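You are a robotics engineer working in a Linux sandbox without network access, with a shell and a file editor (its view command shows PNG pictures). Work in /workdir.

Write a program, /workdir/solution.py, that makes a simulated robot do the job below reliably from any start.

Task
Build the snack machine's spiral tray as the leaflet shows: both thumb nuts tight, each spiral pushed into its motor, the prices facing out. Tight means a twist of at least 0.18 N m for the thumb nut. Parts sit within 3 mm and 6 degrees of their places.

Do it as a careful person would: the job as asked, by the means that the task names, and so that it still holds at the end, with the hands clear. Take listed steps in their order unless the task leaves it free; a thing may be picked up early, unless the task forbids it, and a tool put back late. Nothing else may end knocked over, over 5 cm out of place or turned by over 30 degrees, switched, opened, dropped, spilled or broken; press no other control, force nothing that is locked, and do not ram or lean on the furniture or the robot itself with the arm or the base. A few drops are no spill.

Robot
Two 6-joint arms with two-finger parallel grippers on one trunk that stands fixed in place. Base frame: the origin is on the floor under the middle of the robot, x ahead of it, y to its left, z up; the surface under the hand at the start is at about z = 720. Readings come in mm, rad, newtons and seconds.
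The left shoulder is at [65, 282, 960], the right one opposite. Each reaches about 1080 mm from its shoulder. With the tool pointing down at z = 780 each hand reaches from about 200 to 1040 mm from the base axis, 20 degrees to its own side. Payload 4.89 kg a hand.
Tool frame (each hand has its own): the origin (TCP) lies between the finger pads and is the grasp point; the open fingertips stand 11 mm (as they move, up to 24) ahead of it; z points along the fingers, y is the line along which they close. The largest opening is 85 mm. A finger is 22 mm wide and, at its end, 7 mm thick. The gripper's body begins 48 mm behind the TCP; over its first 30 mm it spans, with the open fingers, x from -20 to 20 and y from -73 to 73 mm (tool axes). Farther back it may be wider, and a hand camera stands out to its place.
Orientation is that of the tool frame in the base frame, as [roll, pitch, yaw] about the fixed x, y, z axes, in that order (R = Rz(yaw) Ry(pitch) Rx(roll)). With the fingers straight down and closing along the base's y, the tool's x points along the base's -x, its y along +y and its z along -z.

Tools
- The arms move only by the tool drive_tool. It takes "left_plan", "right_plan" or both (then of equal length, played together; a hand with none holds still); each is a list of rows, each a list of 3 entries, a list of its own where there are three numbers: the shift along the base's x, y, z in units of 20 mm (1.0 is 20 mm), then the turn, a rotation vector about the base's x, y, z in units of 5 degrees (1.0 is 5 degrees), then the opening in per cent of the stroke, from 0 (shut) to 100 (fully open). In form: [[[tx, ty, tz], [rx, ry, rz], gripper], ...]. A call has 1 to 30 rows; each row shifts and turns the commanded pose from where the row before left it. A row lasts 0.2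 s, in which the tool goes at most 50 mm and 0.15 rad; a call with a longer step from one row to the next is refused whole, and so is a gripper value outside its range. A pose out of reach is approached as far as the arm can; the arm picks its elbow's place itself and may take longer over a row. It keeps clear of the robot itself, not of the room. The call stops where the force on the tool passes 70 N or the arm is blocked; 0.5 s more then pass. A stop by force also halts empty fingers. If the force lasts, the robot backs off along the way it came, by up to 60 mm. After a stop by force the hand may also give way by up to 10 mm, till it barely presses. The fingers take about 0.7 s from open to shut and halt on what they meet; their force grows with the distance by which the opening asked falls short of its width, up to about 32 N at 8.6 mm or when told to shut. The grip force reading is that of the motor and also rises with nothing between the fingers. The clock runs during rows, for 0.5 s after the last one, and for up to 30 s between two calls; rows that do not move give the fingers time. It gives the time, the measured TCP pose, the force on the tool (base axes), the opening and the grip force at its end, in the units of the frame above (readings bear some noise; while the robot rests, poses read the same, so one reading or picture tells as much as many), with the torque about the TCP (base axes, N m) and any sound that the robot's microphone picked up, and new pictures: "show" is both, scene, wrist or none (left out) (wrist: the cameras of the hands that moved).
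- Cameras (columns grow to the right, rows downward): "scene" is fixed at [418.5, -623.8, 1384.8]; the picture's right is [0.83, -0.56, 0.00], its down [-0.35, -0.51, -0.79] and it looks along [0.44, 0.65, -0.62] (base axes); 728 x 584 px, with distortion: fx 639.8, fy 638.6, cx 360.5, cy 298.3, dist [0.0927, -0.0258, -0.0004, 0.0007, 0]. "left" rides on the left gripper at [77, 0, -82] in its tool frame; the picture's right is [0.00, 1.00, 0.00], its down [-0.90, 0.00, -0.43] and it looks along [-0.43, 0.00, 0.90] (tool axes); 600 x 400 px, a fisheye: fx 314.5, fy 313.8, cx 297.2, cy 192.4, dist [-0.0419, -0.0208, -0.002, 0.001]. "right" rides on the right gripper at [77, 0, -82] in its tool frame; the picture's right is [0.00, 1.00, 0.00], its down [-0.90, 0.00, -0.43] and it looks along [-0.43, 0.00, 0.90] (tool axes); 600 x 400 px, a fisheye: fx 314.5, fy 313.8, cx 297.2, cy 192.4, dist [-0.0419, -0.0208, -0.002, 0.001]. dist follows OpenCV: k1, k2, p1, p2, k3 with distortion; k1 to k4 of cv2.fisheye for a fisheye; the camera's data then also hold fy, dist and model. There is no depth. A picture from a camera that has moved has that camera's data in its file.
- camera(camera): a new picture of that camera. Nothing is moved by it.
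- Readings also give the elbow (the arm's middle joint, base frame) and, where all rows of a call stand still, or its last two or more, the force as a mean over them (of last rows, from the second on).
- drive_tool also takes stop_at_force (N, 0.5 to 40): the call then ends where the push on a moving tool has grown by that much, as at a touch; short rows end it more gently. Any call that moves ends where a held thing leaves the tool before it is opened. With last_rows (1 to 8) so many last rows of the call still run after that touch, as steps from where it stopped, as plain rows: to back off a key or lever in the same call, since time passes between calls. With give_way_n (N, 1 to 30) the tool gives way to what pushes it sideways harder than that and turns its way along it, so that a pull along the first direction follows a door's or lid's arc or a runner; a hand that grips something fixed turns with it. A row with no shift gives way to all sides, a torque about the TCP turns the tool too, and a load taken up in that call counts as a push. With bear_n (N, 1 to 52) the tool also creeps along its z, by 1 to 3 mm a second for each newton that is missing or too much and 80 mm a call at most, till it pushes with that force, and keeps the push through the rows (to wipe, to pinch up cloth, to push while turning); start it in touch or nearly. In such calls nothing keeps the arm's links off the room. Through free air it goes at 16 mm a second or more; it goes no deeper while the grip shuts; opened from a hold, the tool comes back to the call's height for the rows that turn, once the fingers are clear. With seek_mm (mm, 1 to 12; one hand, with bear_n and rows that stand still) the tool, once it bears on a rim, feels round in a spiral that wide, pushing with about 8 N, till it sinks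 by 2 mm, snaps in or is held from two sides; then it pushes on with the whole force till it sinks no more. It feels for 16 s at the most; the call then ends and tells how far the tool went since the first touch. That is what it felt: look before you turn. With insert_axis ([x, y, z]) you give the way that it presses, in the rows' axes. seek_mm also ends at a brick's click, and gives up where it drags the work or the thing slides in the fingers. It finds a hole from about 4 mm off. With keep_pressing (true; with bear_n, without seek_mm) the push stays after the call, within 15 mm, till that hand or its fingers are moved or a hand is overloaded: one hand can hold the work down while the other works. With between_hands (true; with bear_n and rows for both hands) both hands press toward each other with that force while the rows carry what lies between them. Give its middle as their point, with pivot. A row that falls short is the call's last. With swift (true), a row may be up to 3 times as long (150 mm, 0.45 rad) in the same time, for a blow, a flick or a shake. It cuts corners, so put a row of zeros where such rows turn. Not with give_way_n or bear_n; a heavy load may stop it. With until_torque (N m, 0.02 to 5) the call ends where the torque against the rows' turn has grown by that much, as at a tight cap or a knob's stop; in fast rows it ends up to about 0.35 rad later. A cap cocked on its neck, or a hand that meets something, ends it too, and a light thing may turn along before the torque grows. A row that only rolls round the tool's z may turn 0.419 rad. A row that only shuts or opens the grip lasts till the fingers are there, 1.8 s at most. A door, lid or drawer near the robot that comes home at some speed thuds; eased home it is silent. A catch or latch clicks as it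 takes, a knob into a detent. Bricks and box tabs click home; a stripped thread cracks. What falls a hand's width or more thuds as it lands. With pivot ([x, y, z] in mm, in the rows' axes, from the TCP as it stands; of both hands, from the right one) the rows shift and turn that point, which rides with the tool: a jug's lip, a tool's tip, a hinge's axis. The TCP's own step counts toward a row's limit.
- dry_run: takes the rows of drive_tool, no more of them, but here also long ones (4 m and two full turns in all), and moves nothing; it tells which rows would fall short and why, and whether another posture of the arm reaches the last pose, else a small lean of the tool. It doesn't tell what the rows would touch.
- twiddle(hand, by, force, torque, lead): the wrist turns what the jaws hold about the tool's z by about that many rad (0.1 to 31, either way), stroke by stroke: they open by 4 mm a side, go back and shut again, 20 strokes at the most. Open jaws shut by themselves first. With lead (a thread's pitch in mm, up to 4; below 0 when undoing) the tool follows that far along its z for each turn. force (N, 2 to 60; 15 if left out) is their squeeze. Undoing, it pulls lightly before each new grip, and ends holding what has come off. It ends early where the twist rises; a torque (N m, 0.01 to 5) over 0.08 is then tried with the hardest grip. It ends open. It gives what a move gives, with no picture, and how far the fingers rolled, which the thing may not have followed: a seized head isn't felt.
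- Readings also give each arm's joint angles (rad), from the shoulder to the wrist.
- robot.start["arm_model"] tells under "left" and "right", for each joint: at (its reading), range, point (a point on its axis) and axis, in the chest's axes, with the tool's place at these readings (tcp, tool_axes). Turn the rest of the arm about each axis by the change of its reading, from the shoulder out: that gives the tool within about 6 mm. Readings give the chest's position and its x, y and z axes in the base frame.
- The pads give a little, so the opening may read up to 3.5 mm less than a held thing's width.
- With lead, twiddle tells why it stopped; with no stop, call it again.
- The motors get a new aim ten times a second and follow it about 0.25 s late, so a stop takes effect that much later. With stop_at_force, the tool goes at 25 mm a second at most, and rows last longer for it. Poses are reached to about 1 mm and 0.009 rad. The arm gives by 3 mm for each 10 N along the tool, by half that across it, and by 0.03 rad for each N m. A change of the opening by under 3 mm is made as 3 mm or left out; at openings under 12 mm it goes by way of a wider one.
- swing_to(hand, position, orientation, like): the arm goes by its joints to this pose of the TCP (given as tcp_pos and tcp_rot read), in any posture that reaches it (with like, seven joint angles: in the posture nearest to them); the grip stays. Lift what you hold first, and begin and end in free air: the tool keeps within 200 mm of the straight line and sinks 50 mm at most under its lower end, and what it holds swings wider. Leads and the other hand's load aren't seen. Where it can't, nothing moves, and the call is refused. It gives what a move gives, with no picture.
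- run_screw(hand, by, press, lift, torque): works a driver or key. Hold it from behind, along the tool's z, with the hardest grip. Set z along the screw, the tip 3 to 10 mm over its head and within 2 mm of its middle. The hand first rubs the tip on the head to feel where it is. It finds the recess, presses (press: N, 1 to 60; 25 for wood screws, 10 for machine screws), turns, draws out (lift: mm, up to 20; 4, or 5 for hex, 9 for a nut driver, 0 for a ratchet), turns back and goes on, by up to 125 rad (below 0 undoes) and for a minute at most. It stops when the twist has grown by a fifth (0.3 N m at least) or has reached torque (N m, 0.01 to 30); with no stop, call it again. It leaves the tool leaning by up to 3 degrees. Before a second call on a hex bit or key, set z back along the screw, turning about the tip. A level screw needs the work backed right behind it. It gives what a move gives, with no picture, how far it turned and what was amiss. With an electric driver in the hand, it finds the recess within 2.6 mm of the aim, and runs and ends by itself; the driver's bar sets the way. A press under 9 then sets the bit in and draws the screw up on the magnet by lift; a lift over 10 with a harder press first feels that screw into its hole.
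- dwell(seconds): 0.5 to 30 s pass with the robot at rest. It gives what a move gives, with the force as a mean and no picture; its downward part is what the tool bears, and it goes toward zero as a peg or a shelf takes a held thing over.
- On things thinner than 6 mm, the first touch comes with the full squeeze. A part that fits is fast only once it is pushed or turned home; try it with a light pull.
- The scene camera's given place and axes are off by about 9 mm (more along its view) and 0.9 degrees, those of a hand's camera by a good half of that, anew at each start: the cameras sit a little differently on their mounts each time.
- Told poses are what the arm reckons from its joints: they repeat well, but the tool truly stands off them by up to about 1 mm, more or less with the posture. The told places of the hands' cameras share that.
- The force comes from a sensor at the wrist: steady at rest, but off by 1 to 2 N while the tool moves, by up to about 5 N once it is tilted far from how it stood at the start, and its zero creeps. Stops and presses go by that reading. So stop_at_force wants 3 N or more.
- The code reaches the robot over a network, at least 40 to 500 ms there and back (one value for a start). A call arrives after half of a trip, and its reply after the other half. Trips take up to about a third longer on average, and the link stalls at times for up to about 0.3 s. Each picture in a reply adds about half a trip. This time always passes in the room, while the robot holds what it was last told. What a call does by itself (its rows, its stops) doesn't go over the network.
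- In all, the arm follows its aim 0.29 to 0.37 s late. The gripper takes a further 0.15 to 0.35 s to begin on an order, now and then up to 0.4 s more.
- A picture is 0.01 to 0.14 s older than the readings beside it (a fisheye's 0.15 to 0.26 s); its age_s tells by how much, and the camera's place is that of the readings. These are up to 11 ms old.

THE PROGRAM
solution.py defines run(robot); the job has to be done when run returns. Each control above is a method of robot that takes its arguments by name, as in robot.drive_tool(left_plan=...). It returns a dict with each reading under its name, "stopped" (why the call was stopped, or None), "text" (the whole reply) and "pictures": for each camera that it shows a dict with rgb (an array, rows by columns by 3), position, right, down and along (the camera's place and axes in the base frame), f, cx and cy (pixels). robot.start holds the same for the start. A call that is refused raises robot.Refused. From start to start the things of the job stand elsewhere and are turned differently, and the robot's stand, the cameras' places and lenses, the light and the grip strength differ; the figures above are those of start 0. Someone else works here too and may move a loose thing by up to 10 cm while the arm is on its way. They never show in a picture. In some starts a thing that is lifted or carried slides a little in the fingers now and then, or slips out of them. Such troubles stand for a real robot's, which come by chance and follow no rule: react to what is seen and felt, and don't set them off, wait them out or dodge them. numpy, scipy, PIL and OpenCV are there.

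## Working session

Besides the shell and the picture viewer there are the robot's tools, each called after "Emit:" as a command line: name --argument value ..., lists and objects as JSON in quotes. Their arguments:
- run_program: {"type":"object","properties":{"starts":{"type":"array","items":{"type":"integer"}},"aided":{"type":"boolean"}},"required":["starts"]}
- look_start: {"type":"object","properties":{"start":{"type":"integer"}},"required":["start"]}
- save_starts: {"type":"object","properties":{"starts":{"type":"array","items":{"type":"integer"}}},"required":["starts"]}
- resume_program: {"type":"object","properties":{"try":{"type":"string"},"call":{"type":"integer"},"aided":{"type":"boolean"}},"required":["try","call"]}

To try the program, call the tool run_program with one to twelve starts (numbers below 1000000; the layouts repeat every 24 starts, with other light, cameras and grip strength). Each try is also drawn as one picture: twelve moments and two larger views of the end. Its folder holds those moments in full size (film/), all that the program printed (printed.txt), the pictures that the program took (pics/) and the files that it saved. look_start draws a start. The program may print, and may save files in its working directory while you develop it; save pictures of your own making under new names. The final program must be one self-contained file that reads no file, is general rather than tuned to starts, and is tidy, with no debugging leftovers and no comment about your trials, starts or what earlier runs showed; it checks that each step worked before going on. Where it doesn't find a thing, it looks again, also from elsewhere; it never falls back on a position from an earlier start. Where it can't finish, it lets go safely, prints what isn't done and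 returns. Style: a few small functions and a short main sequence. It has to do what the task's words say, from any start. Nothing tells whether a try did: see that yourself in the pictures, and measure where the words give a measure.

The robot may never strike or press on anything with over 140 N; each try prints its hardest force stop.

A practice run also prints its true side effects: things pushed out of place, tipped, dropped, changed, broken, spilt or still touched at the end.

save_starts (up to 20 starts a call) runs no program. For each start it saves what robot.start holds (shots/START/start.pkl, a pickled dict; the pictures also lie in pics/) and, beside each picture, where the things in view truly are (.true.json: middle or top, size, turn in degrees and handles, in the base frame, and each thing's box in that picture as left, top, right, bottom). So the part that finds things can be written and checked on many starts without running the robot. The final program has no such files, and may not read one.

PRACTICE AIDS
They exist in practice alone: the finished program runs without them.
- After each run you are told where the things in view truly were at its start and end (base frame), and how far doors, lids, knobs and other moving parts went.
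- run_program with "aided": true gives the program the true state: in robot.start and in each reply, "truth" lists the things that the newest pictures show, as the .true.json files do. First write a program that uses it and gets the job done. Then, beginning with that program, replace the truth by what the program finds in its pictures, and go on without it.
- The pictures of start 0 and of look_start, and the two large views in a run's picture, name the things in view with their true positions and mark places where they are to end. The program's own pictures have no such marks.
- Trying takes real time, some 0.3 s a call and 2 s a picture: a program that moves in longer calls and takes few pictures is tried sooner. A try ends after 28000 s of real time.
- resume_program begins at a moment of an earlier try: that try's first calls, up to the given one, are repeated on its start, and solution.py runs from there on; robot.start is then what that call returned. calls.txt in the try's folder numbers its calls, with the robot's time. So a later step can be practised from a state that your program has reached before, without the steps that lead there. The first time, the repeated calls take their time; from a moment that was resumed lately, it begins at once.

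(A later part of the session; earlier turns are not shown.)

View /workdir/pics/a.png

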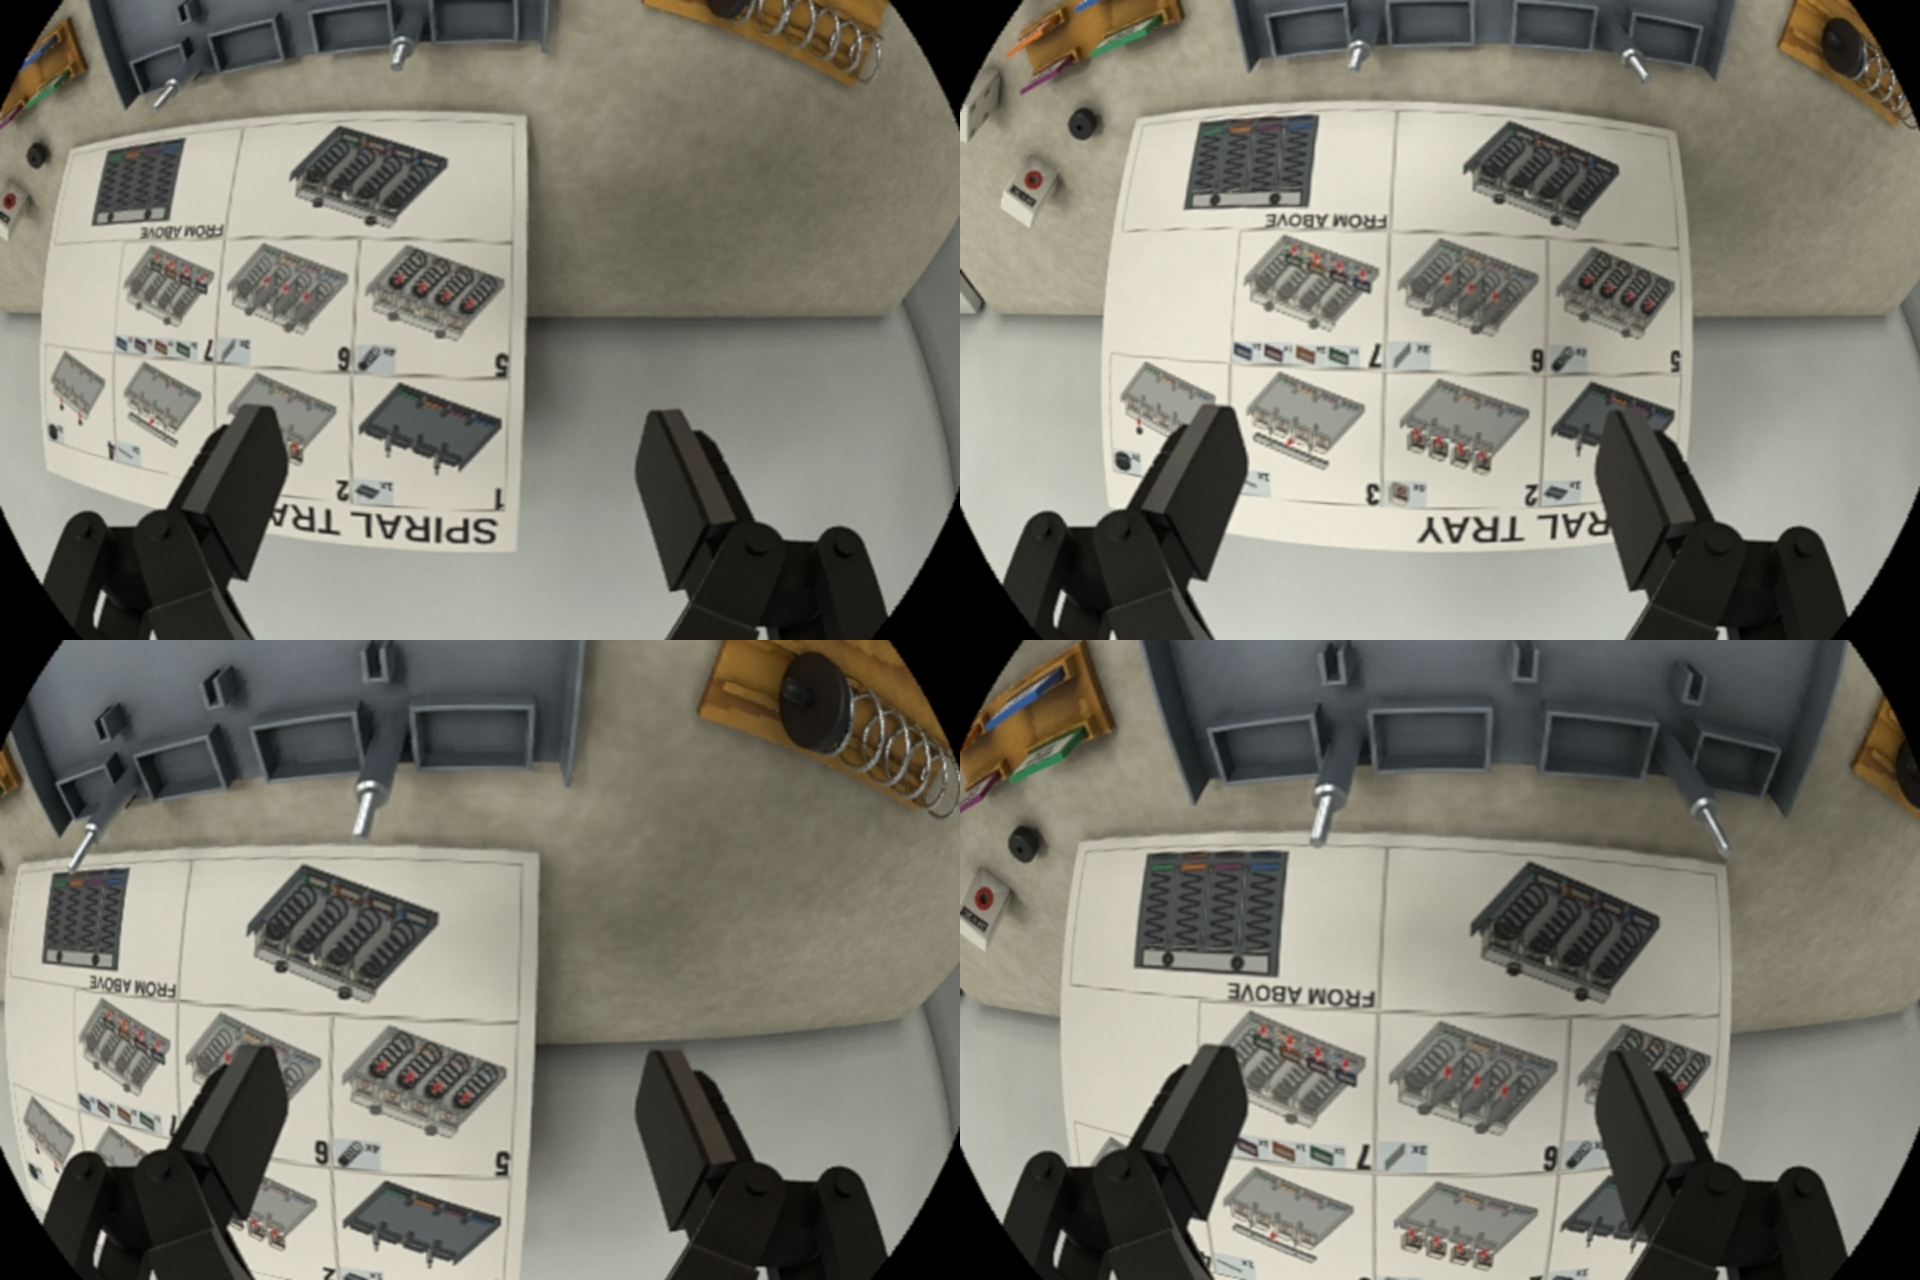

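View /workdir/pics/b.png

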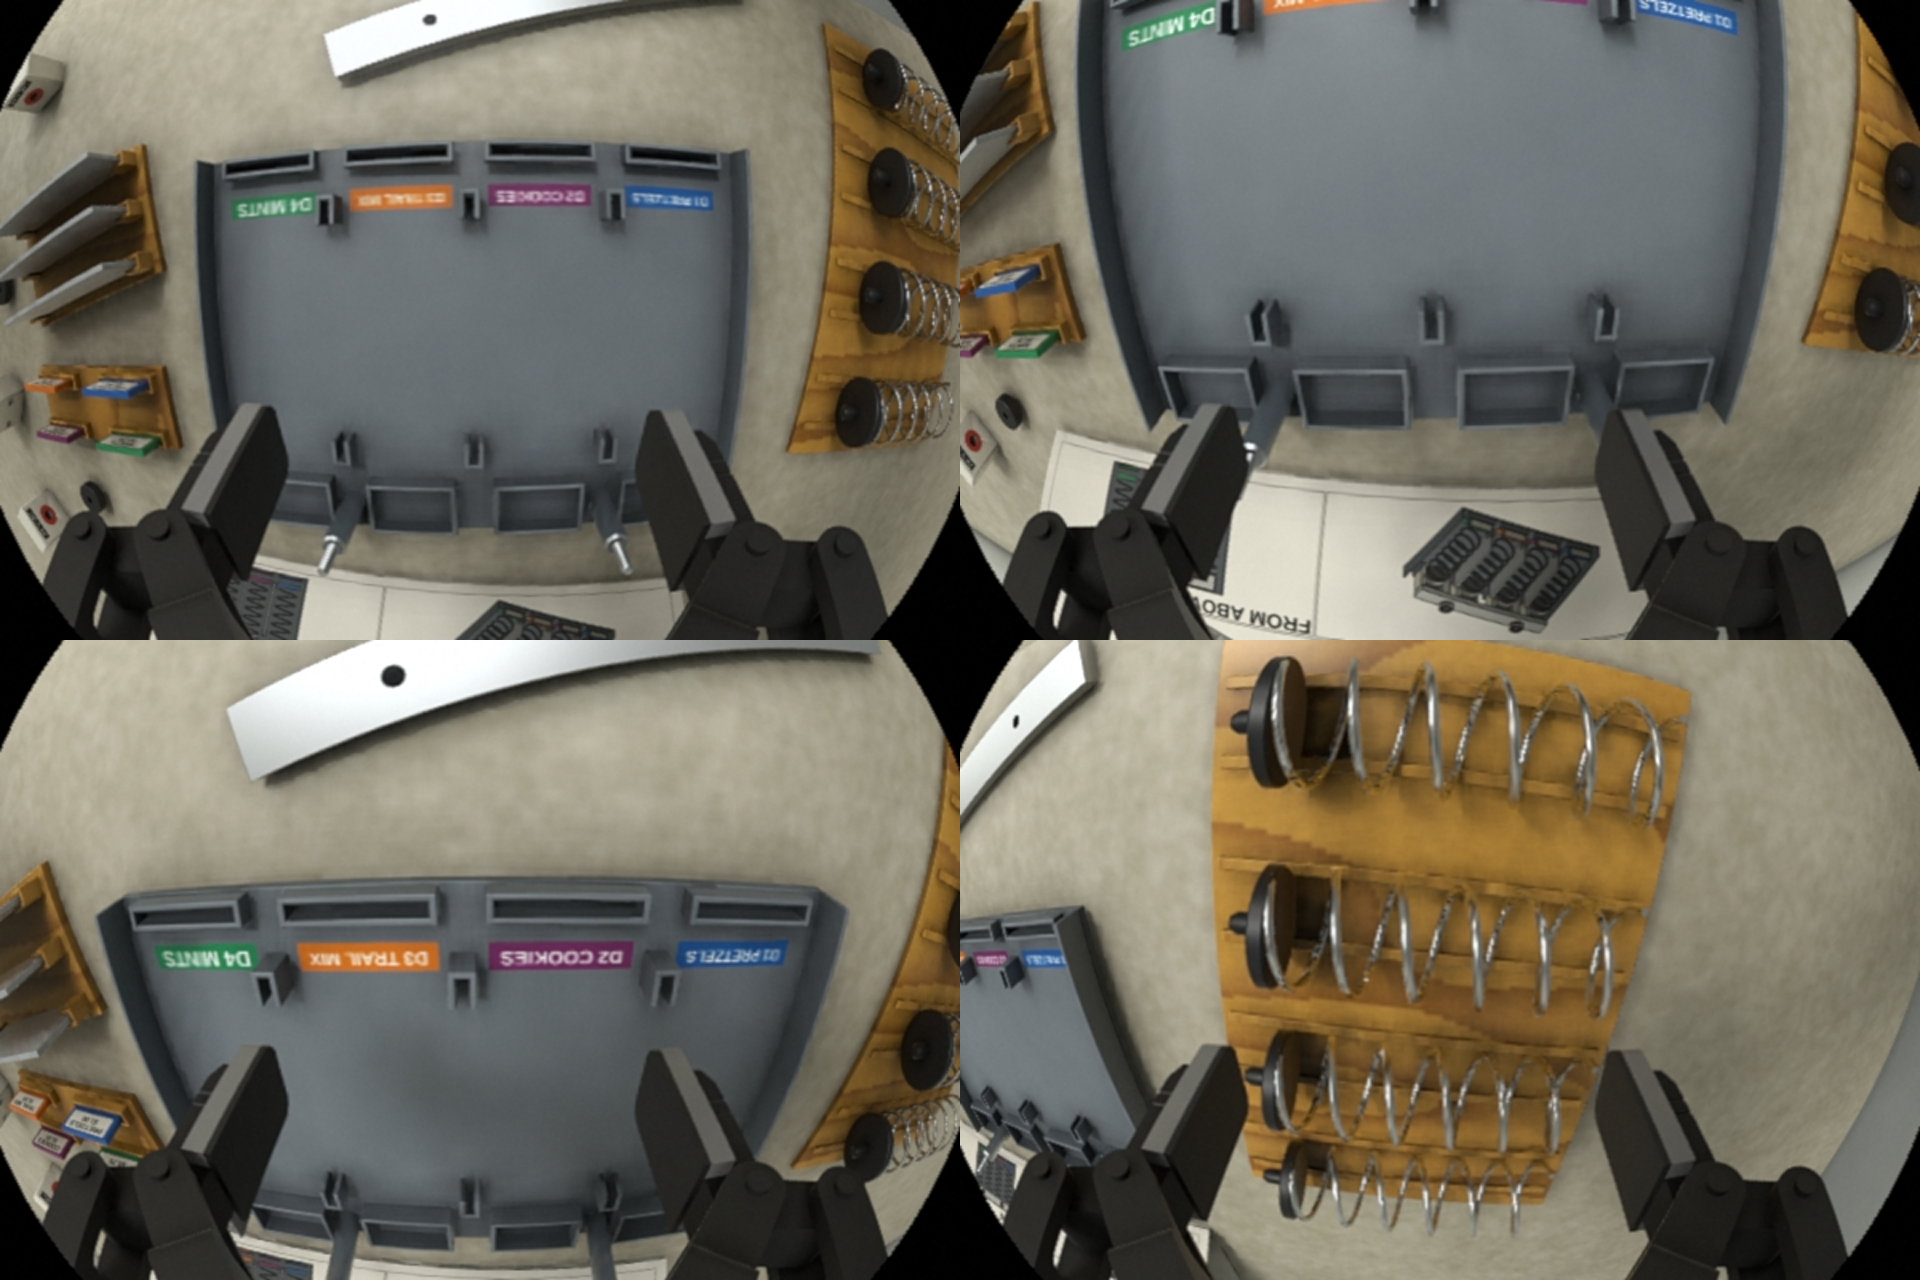

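View /workdir/pics/c.png

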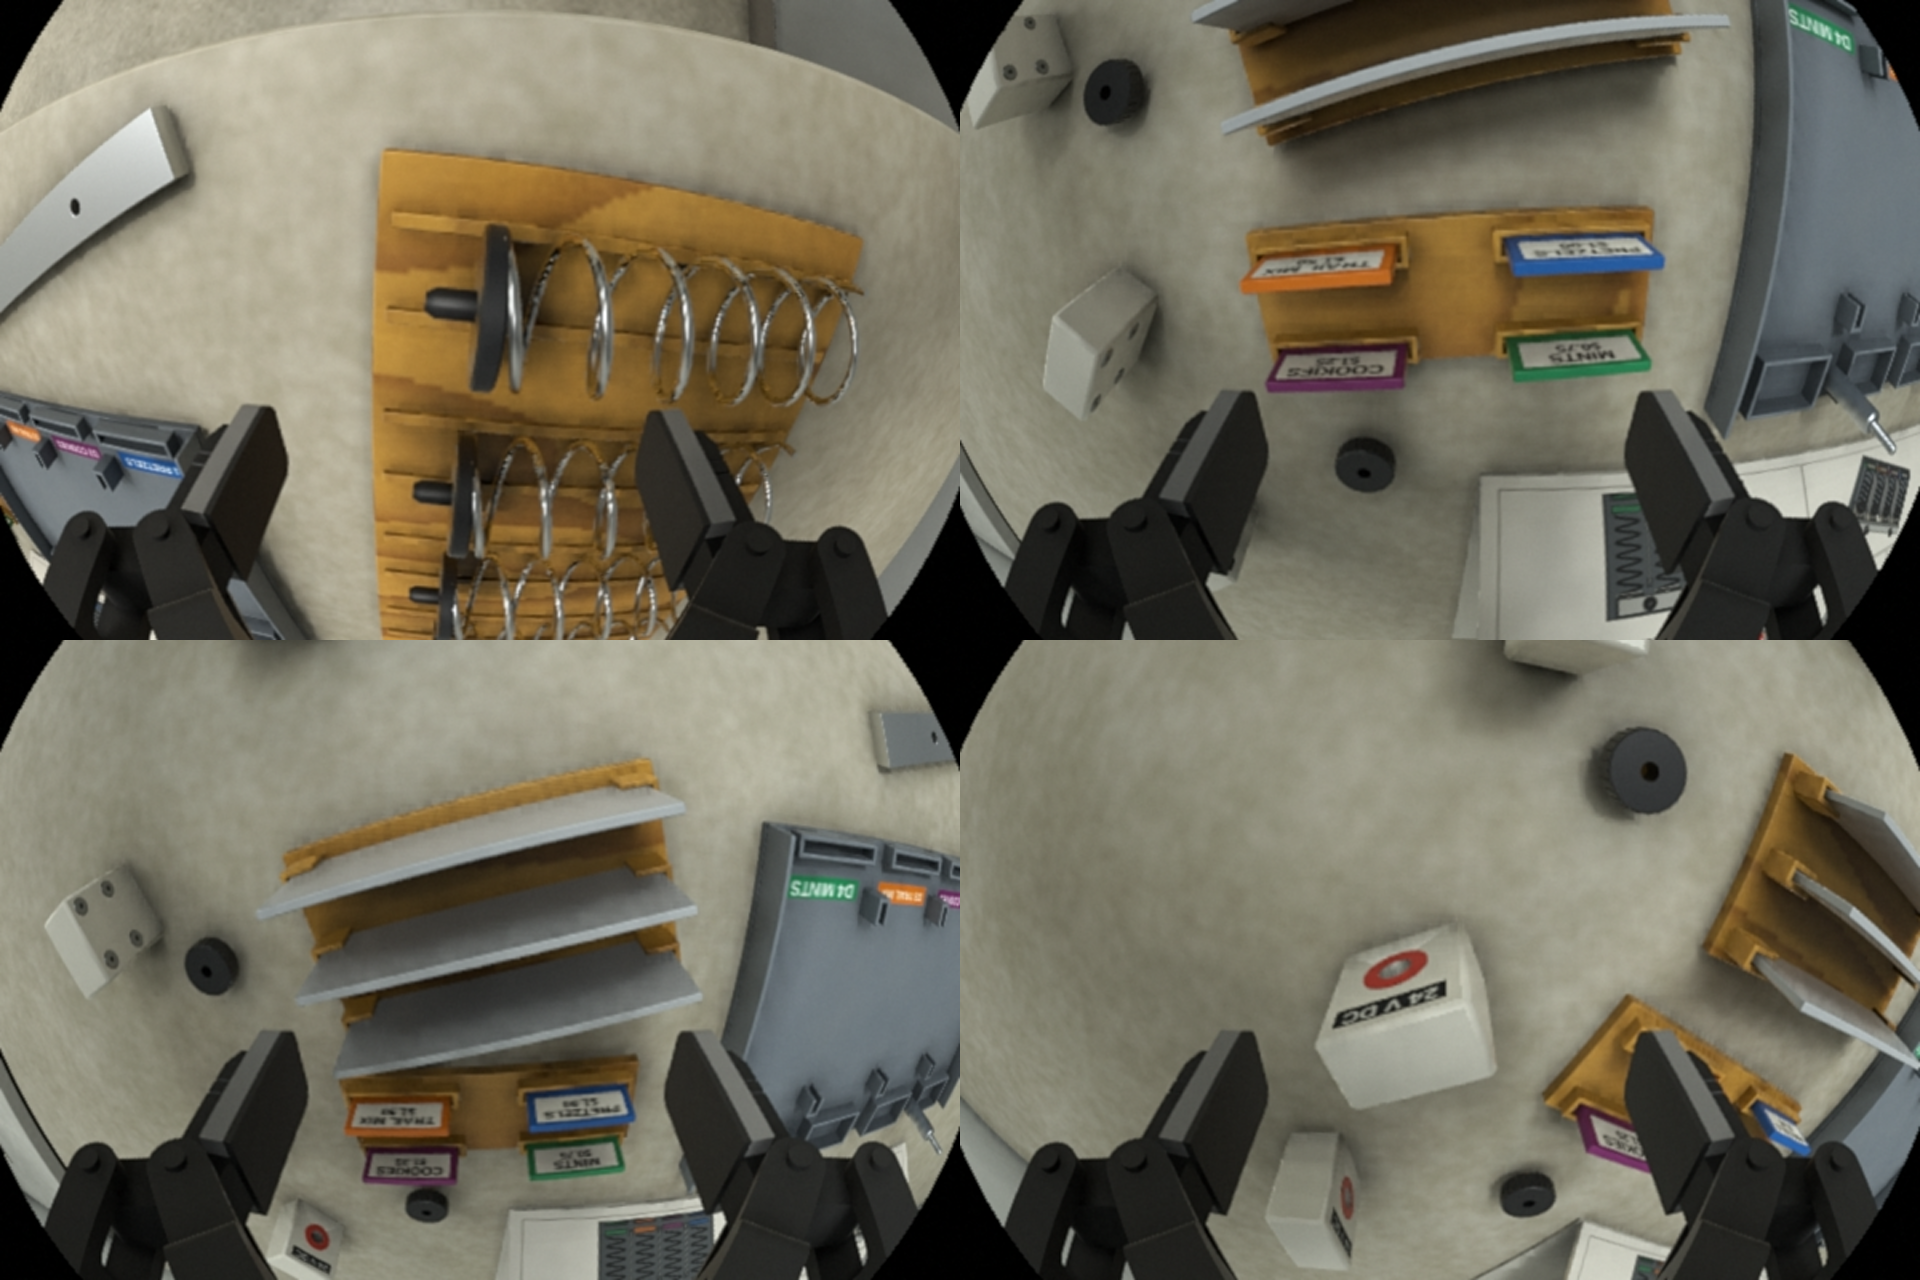

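```bash
cd /workdir; python3 - <<'E'
import pickle,cv2,numpy as np
o=pickle.load(open('runs/003_start0/snaps.pkl','rb'))
g=lambda i:list(o[i][1]['pictures'].values())[0]['rgb'][::-1,::-1,::-1]
a=cv2.resize(g(4)[0:280,110:540],None,fx=3.6,fy=3.6,interpolation=cv2.INTER_CUBIC)
cv2.imwrite('pics/a.png',a)
E
```

```text
(no output)
```

View /workdir/pics/a.png

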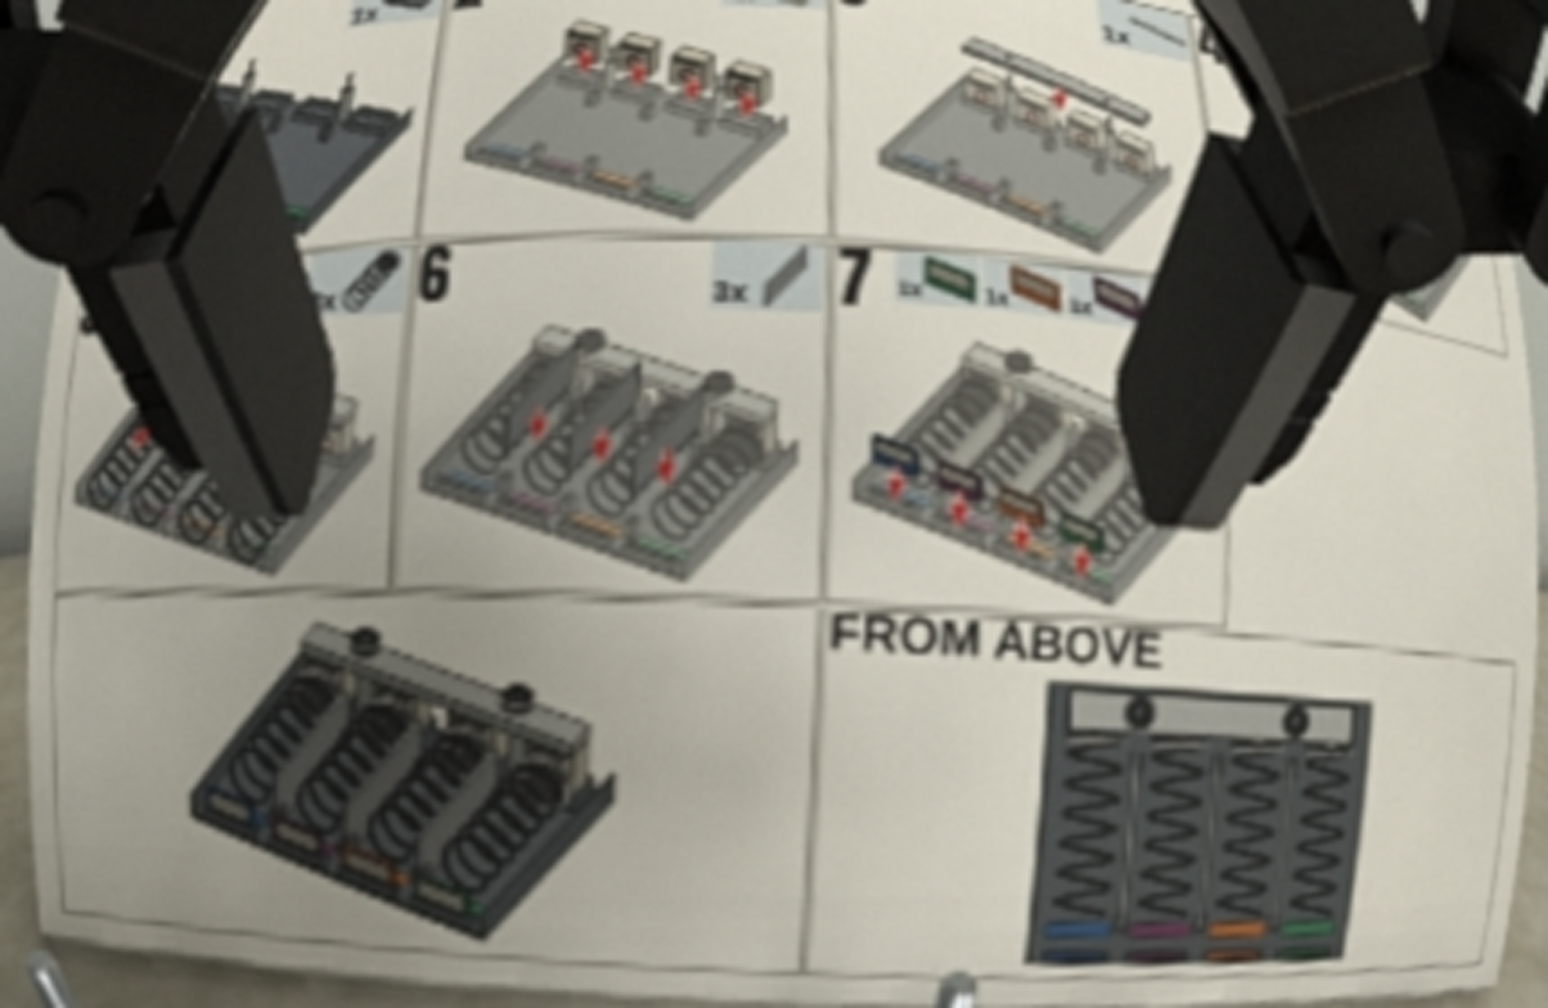

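View /workdir/runs/003_start0/film.png

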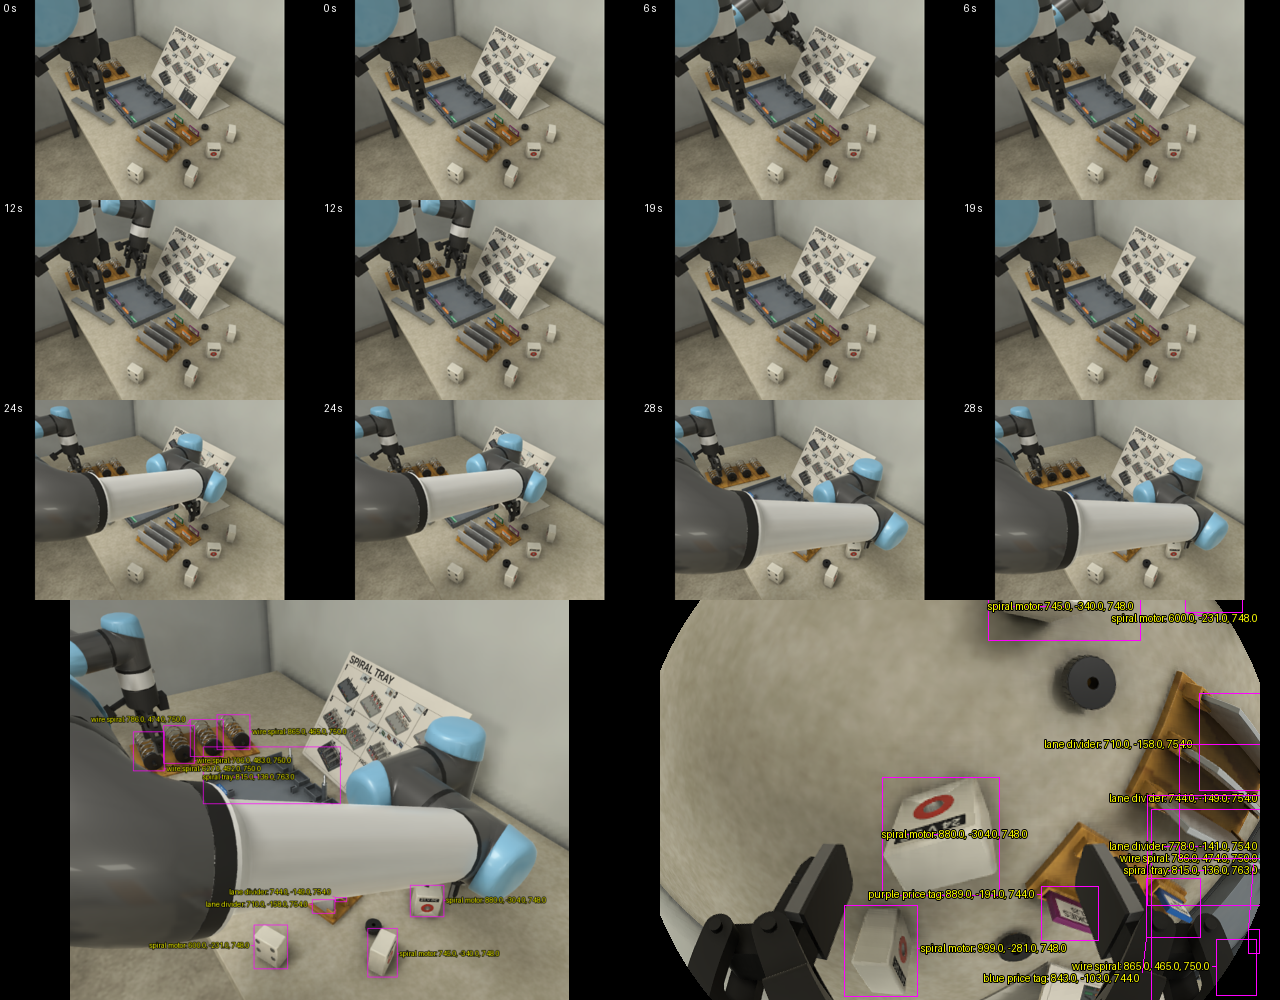

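```bash
cd /workdir; mkdir -p dev
cat > dev/lib0.py <<'E'
import numpy as np, cv2, pickle
from scipy.spatial.transform import Rotation as Rot

def down(yaw, pitch=0.0, roll=0.0):
    return (Rot.from_euler('z', yaw) * Rot.from_euler('y', -pitch) * Rot.from_euler('x', roll)).as_matrix() @ np.diag([-1., 1, -1])

def reach(side, p, R):
    s = 1 if side == 'left' else -1
    W = np.array(p, float) - 242 * R[:, 2] - [60, 420 * s, 960]
    h = np.arctan2(W[1], W[0]) + s * np.arcsin(134 / np.hypot(W[0], W[1]))
    n, f = np.array([-np.sin(h), np.cos(h), 0]), np.array([np.cos(h), np.sin(h), 0])
    a = np.cross(R[:, 2], n); a /= np.linalg.norm(a)
    E = W - 100 * a
    return np.hypot(E @ f, E[2]), np.arctan2(np.cross(a, -R[:, 0]) @ -R[:, 2], a @ -R[:, 0])

class Arm:
    def __init__(s, robot, side):
        s.robot, s.side, s.grip = robot, side, 100
        s.take(robot.start)
        s.cp, s.cR = s.p.copy(), s.R.copy()
    def take(s, r):
        s.r = r
        s.p = np.array(r[s.side + '_tcp_pos'], float)
        s.R = Rot.from_euler('xyz', r[s.side + '_tcp_rot']).as_matrix()
        s.F = np.array(r[s.side + '_contact_force']); s.M = np.array(r[s.side + '_moment']); s.gap = r[s.side + '_finger_gap']
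    def go(s, p, R=None, step=45, rest=0, **kw):
        R = s.cR if R is None else R
        d = np.array(p, float) - s.cp
        w = Rot.from_matrix(R @ s.cR.T).as_rotvec()
        n = max(1, int(np.ceil(np.linalg.norm(d) / step)), int(np.ceil(np.linalg.norm(w) / 0.14)))
        rows = [[list(d / n / 20), list(np.degrees(w) / n / 5), s.grip]] * n + [[[0, 0, 0], [0, 0, 0], s.grip]] * rest
        while rows:
            r = s.robot.drive_tool(**{s.side + '_plan': rows[:30]}, **kw)
            rows = rows[30:]
            if r['stopped']: break
        s.take(r)
        s.cp, s.cR = (np.array(p, float), R) if not r['stopped'] else (s.p.copy(), s.R.copy())
        print(s.side, np.round(p, 1), '->', s.p, 'rot err', np.round(np.degrees(Rot.from_matrix(s.R @ R.T).as_rotvec()), 2), 'F', s.F, 'M', s.M, 'gap', s.gap, r['stopped'], r['time_s'])
        return r
    def jaws(s, mm):
        s.grip = float(np.clip(mm / 0.85, 0, 100))
        return s.go(s.cp)
    def wait(s, t=0.5):
        s.take(s.robot.dwell(seconds=t)); print('   dwell', s.p, s.F, s.M, s.gap)
SNAPS = []
def snap(a, name):
    r = a.robot.camera(camera=a.side)
    SNAPS.append(dict(name=name, side=a.side, p=a.p, R=a.R, gap=a.gap, pic=r['pictures'][a.side], truth=r.get('truth')))
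    pickle.dump(SNAPS, open('snaps.pkl', 'wb'))
def view(a, target, yaw, dist, name, pitch=0.0, roll=0.0):
    R = down(yaw, pitch, roll)
    p = np.array(target, float) - R @ ([77, 0, -82] + dist * np.array([-0.33, 0, 0.944]))
    D, q = reach(a.side, p, R)
    if D > 808 or abs(q) > 3: print('skip', name, p, D, q); return
    a.go([a.cp[0], a.cp[1], max(a.cp[2], 880)]) if a.cp[2] < 870 else None
    if p[2] < 870: a.go([p[0], p[1], 880], R)
    a.go(p, R, rest=3); print('   reach', round(D), round(q, 2), a.r[a.side + '_joint angles']); snap(a, name)
E
cat dev/lib0.py > solution.py; cat >> solution.py <<'E'

def run(robot):
    L, R = Arm(robot, 'left'), Arm(robot, 'right')
    L.go([700, 200, 950], down(0)); L.wait(); L.wait(2); L.go(L.cp); L.go(L.cp + [0.5, 0, 0]); L.wait(); L.go(L.cp + [0.5, 0, 0]); L.wait()
    T = np.array([815, 136, 730.])
    for yaw, d in [(0, 300), (0.8, 280), (1.57, 260), (2.3, 260), (1.2, 220), (0, 220), (-0.8, 280), (-1.57, 260), (-2.3, 260)]:
        view(L, T, yaw, d, 'tray')
    view(L, T, -1.0, 280, 'tray', pitch=-0.3)
    view(L, T, 0, 280, 'tray', pitch=0.4)
    view(L, T, 0, 280, 'tray', roll=0.4)
    view(L, T, 0, 280, 'tray', roll=-0.4)
    for y in (-76, 0, 76):
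        view(L, T + [-95, y, 0], 0, 160, 'front')
        view(L, T + [-95, y, 0], 1.57, 160, 'front')
    for y in (-40, 76):
        view(L, T + [90, y, 0], 0, 190, 'back', pitch=0.15)
    view(L, [604, 184, 730], 0.3, 220, 'bar'); view(L, [604, 184, 730], -1.2, 200, 'bar')
    view(L, [627, 470, 750], 0, 170, 'spiral'); view(L, [620, 430, 750], 0, 150, 'spiral'); view(L, [620, 430, 750], 1.45, 150, 'spiral')
    view(L, [620, 430, 750], 1.45, 170, 'spiral', pitch=0.4)
    view(L, [627, 520, 750], -1.6, 190, 'spiral')
    L.go([500, 500, 1000], down(0))
    for yaw, d in [(0, 300), (0.8, 280), (1.57, 260)]:
        view(R, T + [-100, -100, 0], yaw, d, 'tray')
    view(R, [600, -231, 750], 0.4, 150, 'motor'); view(R, [600, -231, 750], 2.0, 150, 'motor'); view(R, [600, -231, 750], -1.2, 150, 'motor')
    view(R, [880, -304, 750], 0.9, 160, 'motor', pitch=0.4)
    view(R, [745, -280, 730], 0, 180, 'nut'); view(R, [745, -280, 730], -1.5, 180, 'nut')
    view(R, [865, -150, 750], 0, 160, 'tags'); view(R, [865, -150, 750], 1.5, 180, 'tags')
    view(R, [744, -149, 760], 0.26, 170, 'div'); view(R, [744, -149, 760], 1.8, 170, 'div')
E
python3 - <<'E'
import json,numpy as np
for s in range(24):
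    T={}
    for c in ['scene','left','right']:
        for t in json.load(open(f'/workdir/shots/{s}/pics/000_{c}.true.json'))['things']:
            T[(t['name'],tuple(t['centre']))]=t
    print(s,[(t['tilt'],t['size'],t['foot_top_z']) for t in T.values() if t['name']=='wire spiral' and (t['tilt'] or t['centre'][2]!=750)], sorted(round(np.hypot(t['centre'][0]-60,t['centre'][1]+420)) for t in T.values() if t['name']=='spiral motor'), [t for t in T.values() if set(t)-{'name','centre','size','yaw','tilt','foot_top_z','box'}])
E
```

```text
0 [] [572, 690, 828, 949] []
1 [(1, [51.0, 167.0, 50.0], [723.0, 776.0])] [540, 621, 712, 725] []
2 [] [790, 810, 885, 1039] []
3 [(0, [51.0, 167.0, 50.0], [719.0, 770.0])] [594, 742, 752, 970] []
4 [(12, [51.0, 167.0, 50.0], [715.0, 781.0])] [753, 778, 950, 1035] []
5 [] [741, 800, 871, 984] []
6 [] [692, 786, 786, 815] []
7 [(0, [51.0, 167.0, 50.0], [719.0, 770.0])] [599, 714, 723, 974] []
8 [] [789, 800, 891, 990] []
9 [(0, [51.0, 167.0, 50.0], [719.0, 770.0])] [707, 755, 864, 1035] []
10 [] [607, 661, 814, 857] []
11 [] [769, 774, 799, 1006] []
12 [] [571, 724, 724, 892] []
13 [(9, [51.0, 167.0, 50.0], [716.0, 780.0])] [708, 760, 827, 1021] []
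14 [(3, [51.0, 167.0, 50.0], [718.0, 777.0])] [718, 738, 743, 918] []
15 [] [725, 803, 846, 965] []
16 [] [711, 835, 923, 1061] []
17 [] [749, 840, 840, 991] []
18 [] [651, 726, 776, 884] []
19 [(9, [51.0, 167.0, 50.0], [716.0, 780.0])] [707, 778, 788, 827] []
20 [(2, [51.0, 167.0, 50.0], [722.0, 777.0])] [733, 803, 902, 1023] []
21 [] [730, 805, 931, 956] []
22 [(0, [51.0, 167.0, 50.0], [719.0, 770.0])] [656, 799, 886, 910] []
23 [(0, [51.0, 167.0, 50.0], [719.0, 770.0])] [740, 783, 847, 880] []
```

Emit:
run_program --starts '[0]' --aided true

```text
start 0: the program ran to its end; ended at 218 s after 141 calls; force stops 0; side effects: none; picture: runs/004_start0/film.png
truly, at the start (base frame, mm): spiral tray middle [815.0, 136.0, 763.0], turned -89.0 degrees; spiral motor middle [745.0, -340.0, 748.0], turned 26.0 degrees; spiral motor middle [600.0, -231.0, 748.0], turned 113.0 degrees; spiral motor middle [880.0, -304.0, 748.0], turned -36.0 degrees; spiral motor middle [999.0, -281.0, 748.0], turned -140.0 degrees; clamp bar middle [604.0, 184.0, 726.0], turned -72.0 degrees; wire spiral middle [627.0, 492.0, 750.0], turned 173.0 degrees; wire spiral middle [706.0, 483.0, 750.0], turned 173.0 degrees; wire spiral middle [786.0, 474.0, 750.0], turned 173.0 degrees; wire spiral middle [865.0, 465.0, 750.0], turned 173.0 degrees; lane divider middle [710.0, -158.0, 754.0], turned 15.0 degrees; lane divider middle [744.0, -149.0, 754.0], turned 15.0 degrees; lane divider middle [778.0, -141.0, 754.0], turned 15.0 degrees; blue price tag middle [843.0, -103.0, 744.0], turned -86.0 degrees; purple price tag middle [889.0, -191.0, 744.0], turned -86.0 degrees; orange price tag middle [849.0, -193.0, 744.0], turned -86.0 degrees
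truly, at the end (base frame, mm): spiral tray middle [815.0, 136.0, 763.0], turned -89.0 degrees; spiral motor middle [745.0, -340.0, 748.0], turned 26.0 degrees; spiral motor middle [600.0, -231.0, 748.0], turned 113.0 degrees; spiral motor middle [880.0, -304.0, 748.0], turned -36.0 degrees; spiral motor middle [999.0, -281.0, 748.0], turned -140.0 degrees; clamp bar middle [604.0, 184.0, 726.0], turned -72.0 degrees; wire spiral middle [627.0, 492.0, 750.0], turned 173.0 degrees; wire spiral middle [706.0, 483.0, 750.0], turned 173.0 degrees; wire spiral middle [786.0, 474.0, 750.0], turned 173.0 degrees; wire spiral middle [865.0, 465.0, 750.0], turned 173.0 degrees; lane divider middle [710.0, -158.0, 754.0], turned 15.0 degrees; lane divider middle [744.0, -149.0, 754.0], turned 15.0 degrees; lane divider middle [778.0, -141.0, 754.0], turned 15.0 degrees; blue price tag middle [843.0, -103.0, 744.0], turned -86.0 degrees; purple price tag middle [889.0, -191.0, 744.0], turned -86.0 degrees; orange price tag middle [849.0, -193.0, 744.0], turned -86.0 degrees
 1.92, 1.51, -2.122]
right [ 762.6 -280.   880. ] -> [ 482.  -195.1  881. ] rot err [ 26.18  12.49 128.57] F [0.4 0.1 0.6] M [-0.03  0.03  0.01] gap 85.0 None 187.6
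right [ 746.2 -297.6  880. ] -> [ 465.7 -212.6  880.8] rot err [ 14.58 -25.05 128.38] F [1.2 1.3 1.1] M [-0.23  0.14  0.09] gap 85.0 None 190.7
right [ 746.2 -297.6  817.9] -> [ 465.1 -212.6  819.1] rot err [ 14.51 -25.02 128.39] F [0.3 1.2 1. ] M [-0.22  0.04  0.04] gap 85.0 None 192.5
   reach 593 -1.48 [-0.052, 0.218, 0.0, 2.34, 2.496, 1.171, -0.845]
right [ 746.2 -297.6  880. ] -> [ 465.  -212.2  880.7] rot err [ 14.51 -25.02 128.39] F [0.2 1.5 0.5] M [-0.24  0.03  0.02] gap 85.0 None 194.1
right [ 889.2 -150.   880. ] -> [608.4 -64.6 880.3] rot err [ 26.17  12.85 128.67] F [ 0.1 -0.2  0.6] M [ 0.01 -0.02  0.01] gap 85.0 None 197.2
right [ 889.2 -150.   819. ] -> [608.4 -65.2 820.2] rot err [ 26.11  12.72 128.67] F [ 0.4 -0.4  0.8] M [0.06 0.03 0.  ] gap 85.0 None 199.1
   reach 768 -0.16 [0.323, 0.747, 0.0, 1.333, 1.691, 1.454, -1.983]
right [ 889.2 -150.   880. ] -> [608.1 -65.1 880.7] rot err [ 26.05  12.59 128.67] F [1.  0.  0.4] M [-0.01  0.13 -0.01] gap 85.0 None 200.7
right [ 866.2 -132.4  880. ] -> [586.7 -47.3 881.1] rot err [ -8.84  27.32 119.77] F [-0.3 -1.4 -0.4] M [0.17 0.   0.  ] gap 85.0 None 203.7
right [ 866.2 -132.4  837.9] -> [586.8 -47.1 838.7] rot err [ -8.81  27.32 119.66] F [-0.5 -1.2  0.4] M [ 0.17 -0.04  0.01] gap 85.0 None 205.4
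   reach 755 1.31 [0.522, 0.695, 0.0, 1.407, 1.822, 1.876, -3.06]
right [ 866.2 -132.4  880. ] -> [586.1 -46.9 881.1] rot err [ -8.8   27.13 119.77] F [-0.2 -1.5 -0.2] M [ 0.16 -0.01 -0.03] gap 85.0 None 206.8
right [ 764.2 -143.6  880. ] -> [484.9 -57.8 880.7] rot err [ 22.72  17.4  119.87] F [ 0.5 -0.5  0.7] M [ 0.06  0.05 -0.02] gap 85.0 None 209.5
right [ 764.2 -143.6  838.5] -> [484.5 -58.4 839.6] rot err [ 22.72  17.4  119.87] F [0.2 0.6 0.3] M [-0.08  0.03  0.07] gap 85.0 None 211.2
   reach 656 0.06 [0.415, 0.531, 0.0, 1.655, 1.787, 1.464, -1.995]
right [ 764.2 -143.6  880. ] -> [484.1 -57.7 880.7] rot err [ 22.68  17.27 119.87] F [0.4 0.3 0. ] M [-0.05  0.08  0.  ] gap 85.0 None 212.5
right [ 739.3 -128.6  880. ] -> [460.4 -42.8 880.9] rot err [-15.02  24.1  110.17] F [-0.7 -0.7 -0.4] M [ 0.08 -0.05  0.01] gap 85.0 None 215.8
right [ 739.3 -128.6  838.5] -> [460.6 -42.9 839.4] rot err [-14.89  23.99 110.05] F [-1.  -0.5  0. ] M [ 0.06 -0.09  0.06] gap 85.0 None 217.5
   reach 638 1.58 [0.649, 0.506, 0.0, 1.735, 1.965, 1.89, -3.06]
```

```bash
cd /workdir; head -16 runs/004_start0/printed.txt | cut -c1-170; grep -n -E "reach|skip" runs/004_start0/printed.txt | cut -c1-120; awk '/rot err/' runs/004_start0/printed.txt | python3 -c "
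import sys,re
for i,l in enumerate(sys.stdin):
    e=[float(x) for x in re.search(r'rot err \[(.*?)\]',l).group(1).split()]
    if max(map(abs,e))>1.5: print(i,l[:150].strip())
" | head -5
```

```text
left [700 200 950] -> [699.9 199.4 950.1] rot err [ 0.09  0.11 -0.03] F [-0.7 -0.3  0.3] M [ 0.03 -0.11  0.01] gap 85.0 None 2.0
   dwell [699.8 199.6 949.7] [-0.7  0.3  0.3] [-0.05 -0.09  0.  ] 85.0
   dwell [699.8 199.6 949.6] [-0.8 -0.1  0.3] [ 0.   -0.12  0.01] 85.0
left [700. 200. 950.] -> [699.8 199.6 949.7] rot err [ 0.02 -0.   -0.03] F [-0.6 -0.2  0.7] M [ 0.03 -0.08  0.01] gap 85.0 None 6.9
left [700.5 200.  950. ] -> [699.8 199.6 949.6] rot err [ 0.02 -0.   -0.03] F [-0.6  0.2  0.5] M [-0.03 -0.08  0.02] gap 85.0 None 8.0
   dwell [699.8 199.6 949.7] [-0.7  0.1  0.3] [-0.02 -0.1   0.01] 85.0
left [701. 200. 950.] -> [700.9 199.6 949.8] rot err [ 0.02 -0.   -0.03] F [-1.  -0.1 -0.3] M [ 0.   -0.15  0.  ] gap 85.0 None 10.3
   dwell [700.8 199.5 949.9] [-0.8  0.   0.1] [ 0.   -0.11  0.01] 85.0
left [793.  136.  931.2] -> [792.4 135.7 931. ] rot err [ 0.02 -0.   -0.03] F [-0.5  0.2  0.3] M [-0.04 -0.07  0.02] gap 85.0 None 13.5
   reach 707 0.2 [0.199, 0.763, 0.0, 1.051, 1.813, 1.571, 0.199]
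left [804.3 125.  912.3] -> [804.5 125.4 912.7] rot err [-0.02  0.15 -0.14] F [-0.7 -0.4  0.1] M [ 0.05 -0.11  0.01] gap 85.0 None 16.5
   reach 716 1.01 [0.209, 0.817, 0.0, 1.0, 1.815, 1.571, 1.005]
left [815.  127.2 893.4] -> [815.2 127.6 893.8] rot err [ 0.    0.21 -0.02] F [-0.5 -0.8  0.1] M [ 0.1  -0.09  0.01] gap 85.0 None 19.5
   reach 720 1.77 [0.202, 0.857, 0.0, 0.979, 1.831, 1.569, 1.772]
left [820.9 129.4 893.4] -> [821.6 130.  893.9] rot err [-0.21  0.24  0.03] F [-0.4 -0.2  0.4] M [ 0.02 -0.06  0.01] gap 85.0 None 22.4
   reach 725 2.5 [0.197, 0.869, 0.0, 0.955, 1.82, 1.567, 2.498]
10:   reach 707 0.2 [0.199, 0.763, 0.0, 1.051, 1.813, 1.571, 0.199]
12:   reach 716 1.01 [0.209, 0.817, 0.0, 1.0, 1.815, 1.571, 1.005]
14:   reach 720 1.77 [0.202, 0.857, 0.0, 0.979, 1.831, 1.569, 1.772]
16:   reach 725 2.5 [0.197, 0.869, 0.0, 0.955, 1.82, 1.567, 2.498]
19:   reach 709 1.39 [0.187, 0.88, 0.0, 1.035, 1.909, 1.571, 1.388]
23:   reach 713 0.19 [0.192, 0.89, 0.0, 1.016, 1.906, 1.571, 0.19]
26:   reach 709 -0.62 [0.182, 0.794, 0.0, 1.044, 1.84, 1.569, -0.618]
28:   reach 714 -1.39 [0.182, 0.841, 0.0, 1.007, 1.845, 1.569, -1.384]
30:   reach 720 -2.12 [0.185, 0.86, 0.0, 0.97, 1.826, 1.571, -2.115]
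31:skip tray [836.16205399 103.04205364 908.72795988] 815.9721527882006 -0.6937619424056599
33:   reach 548 0.23 [0.25, 0.564, 0.0, 1.67, 2.62, 1.667, 0.23]
35:   reach 777 0.42 [0.391, 1.04, 0.0, 0.627, 1.506, 1.939, 0.424]
37:   reach 657 -0.02 [-0.019, 0.716, 0.0, 1.272, 1.981, 1.169, -0.019]
40:   reach 666 0.31 [0.311, 0.859, 0.0, 1.236, 2.098, 1.571, 0.312]
44:   reach 634 1.86 [0.29, 0.792, 0.0, 1.368, 2.162, 1.574, 1.866]
48:   reach 634 0.21 [0.213, 0.792, 0.0, 1.367, 2.162, 1.569, 0.216]
52:   reach 602 1.75 [0.185, 0.73, 0.0, 1.487, 2.218, 1.571, 1.756]
56:   reach 608 0.11 [0.106, 0.742, 0.0, 1.463, 2.206, 1.567, 0.112]
60:   reach 578 1.64 [0.079, 0.684, 0.0, 1.571, 2.257, 1.574, 1.653]
64:   reach 767 0.22 [0.227, 1.115, 0.0, 0.695, 1.96, 1.602, 0.23]
68:   reach 731 0.09 [0.091, 1.002, 0.0, 0.922, 2.075, 1.583, 0.096]
72:   reach 500 0.48 [0.18, 0.433, 0.0, 1.822, 2.257, 1.571, 0.485]
76:   reach 500 -1.0 [0.199, 0.473, 0.0, 1.819, 2.292, 1.567, -1.0]
80:   reach 487 -0.31 [-0.311, 0.464, 0.0, 1.862, 2.327, 1.569, -0.307]
84:   reach 481 -0.25 [-0.244, 0.492, 0.0, 1.881, 2.374, 1.569, -0.241]
88:   reach 458 1.14 [-0.302, 0.452, 0.0, 1.953, 2.405, 1.569, 1.155]
92:   reach 448 1.36 [-0.068, 0.449, 0.0, 1.981, 2.51, 1.963, 1.37]
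96:   reach 475 -1.99 [-0.384, 0.403, 0.0, 1.897, 2.297, 1.569, -1.983]
99:   reach 702 -0.45 [0.452, 0.747, 0.0, 1.077, 1.826, 1.571, 0.45]
101:   reach 699 0.37 [0.431, 0.77, 0.0, 1.086, 1.854, 1.569, -0.37]
103:   reach 704 1.14 [0.429, 0.812, 0.0, 1.058, 1.866, 1.571, -1.138]
106:   reach 493 0.29 [0.113, 0.511, 0.0, 1.848, 2.36, 1.567, -0.288]
110:   reach 463 1.85 [0.148, 0.459, 0.0, 1.937, 2.395, 1.569, -1.852]
114:   reach 467 -1.25 [0.117, 0.461, 0.0, 1.937, 2.402, 1.576, -3.06]
118:   reach 653 0.99 [0.119, 0.438, 0.0, 1.925, 2.367, 1.576, -3.058]
122:   reach 612 -0.01 [0.173, 0.417, 0.0, 1.908, 1.92, 1.51, -2.122]
126:   reach 593 -1.48 [-0.052, 0.218, 0.0, 2.34, 2.496, 1.171, -0.845]
130:   reach 768 -0.16 [0.323, 0.747, 0.0, 1.333, 1.691, 1.454, -1.983]
134:   reach 755 1.31 [0.522, 0.695, 0.0, 1.407, 1.822, 1.876, -3.06]
138:   reach 656 0.06 [0.415, 0.531, 0.0, 1.655, 1.787, 1.464, -1.995]
142:   reach 638 1.58 [0.649, 0.506, 0.0, 1.735, 1.965, 1.89, -3.06]
74 right [ 610.  -256.6  880. ] -> [ 596.1 -223.4  880.8] rot err [ 2.0000e-02 -4.6000e-01 -1.0918e+02] F [-0.2  1.  -0.4] M [-0.13 -0.01  0.  ] gap 85.0
75 right [ 610.  -256.6  809.6] -> [ 595.9 -223.1  810.3] rot err [ 2.0000e-02 -4.6000e-01 -1.0924e+02] F [0.3 0.7 0.3] M [-0.1   0.05  0.01] gap 85.0 No
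76 right [ 610.  -256.6  880. ] -> [ 595.7 -223.   880.5] rot err [   0.13   -0.53 -109.24] F [ 0.1  1.1 -0.4] M [-0.15  0.03  0.  ] gap 85.0 None 177.3
77 right [ 877.1 -307.6  880. ] -> [ 596.4 -222.2  880.9] rot err [-26.02 -12.69 128.35] F [ 0.5  0.4 -0.5] M [-0.05  0.11  0.  ] gap 85.0 None 178.4
78 right [ 877.1 -307.6  823. ] -> [ 596.8 -222.1  824.4] rot err [-26.02 -12.69 128.35] F [0. 1. 0.] M [-0.14  0.01  0.01] gap 85.0 None 180.3
```

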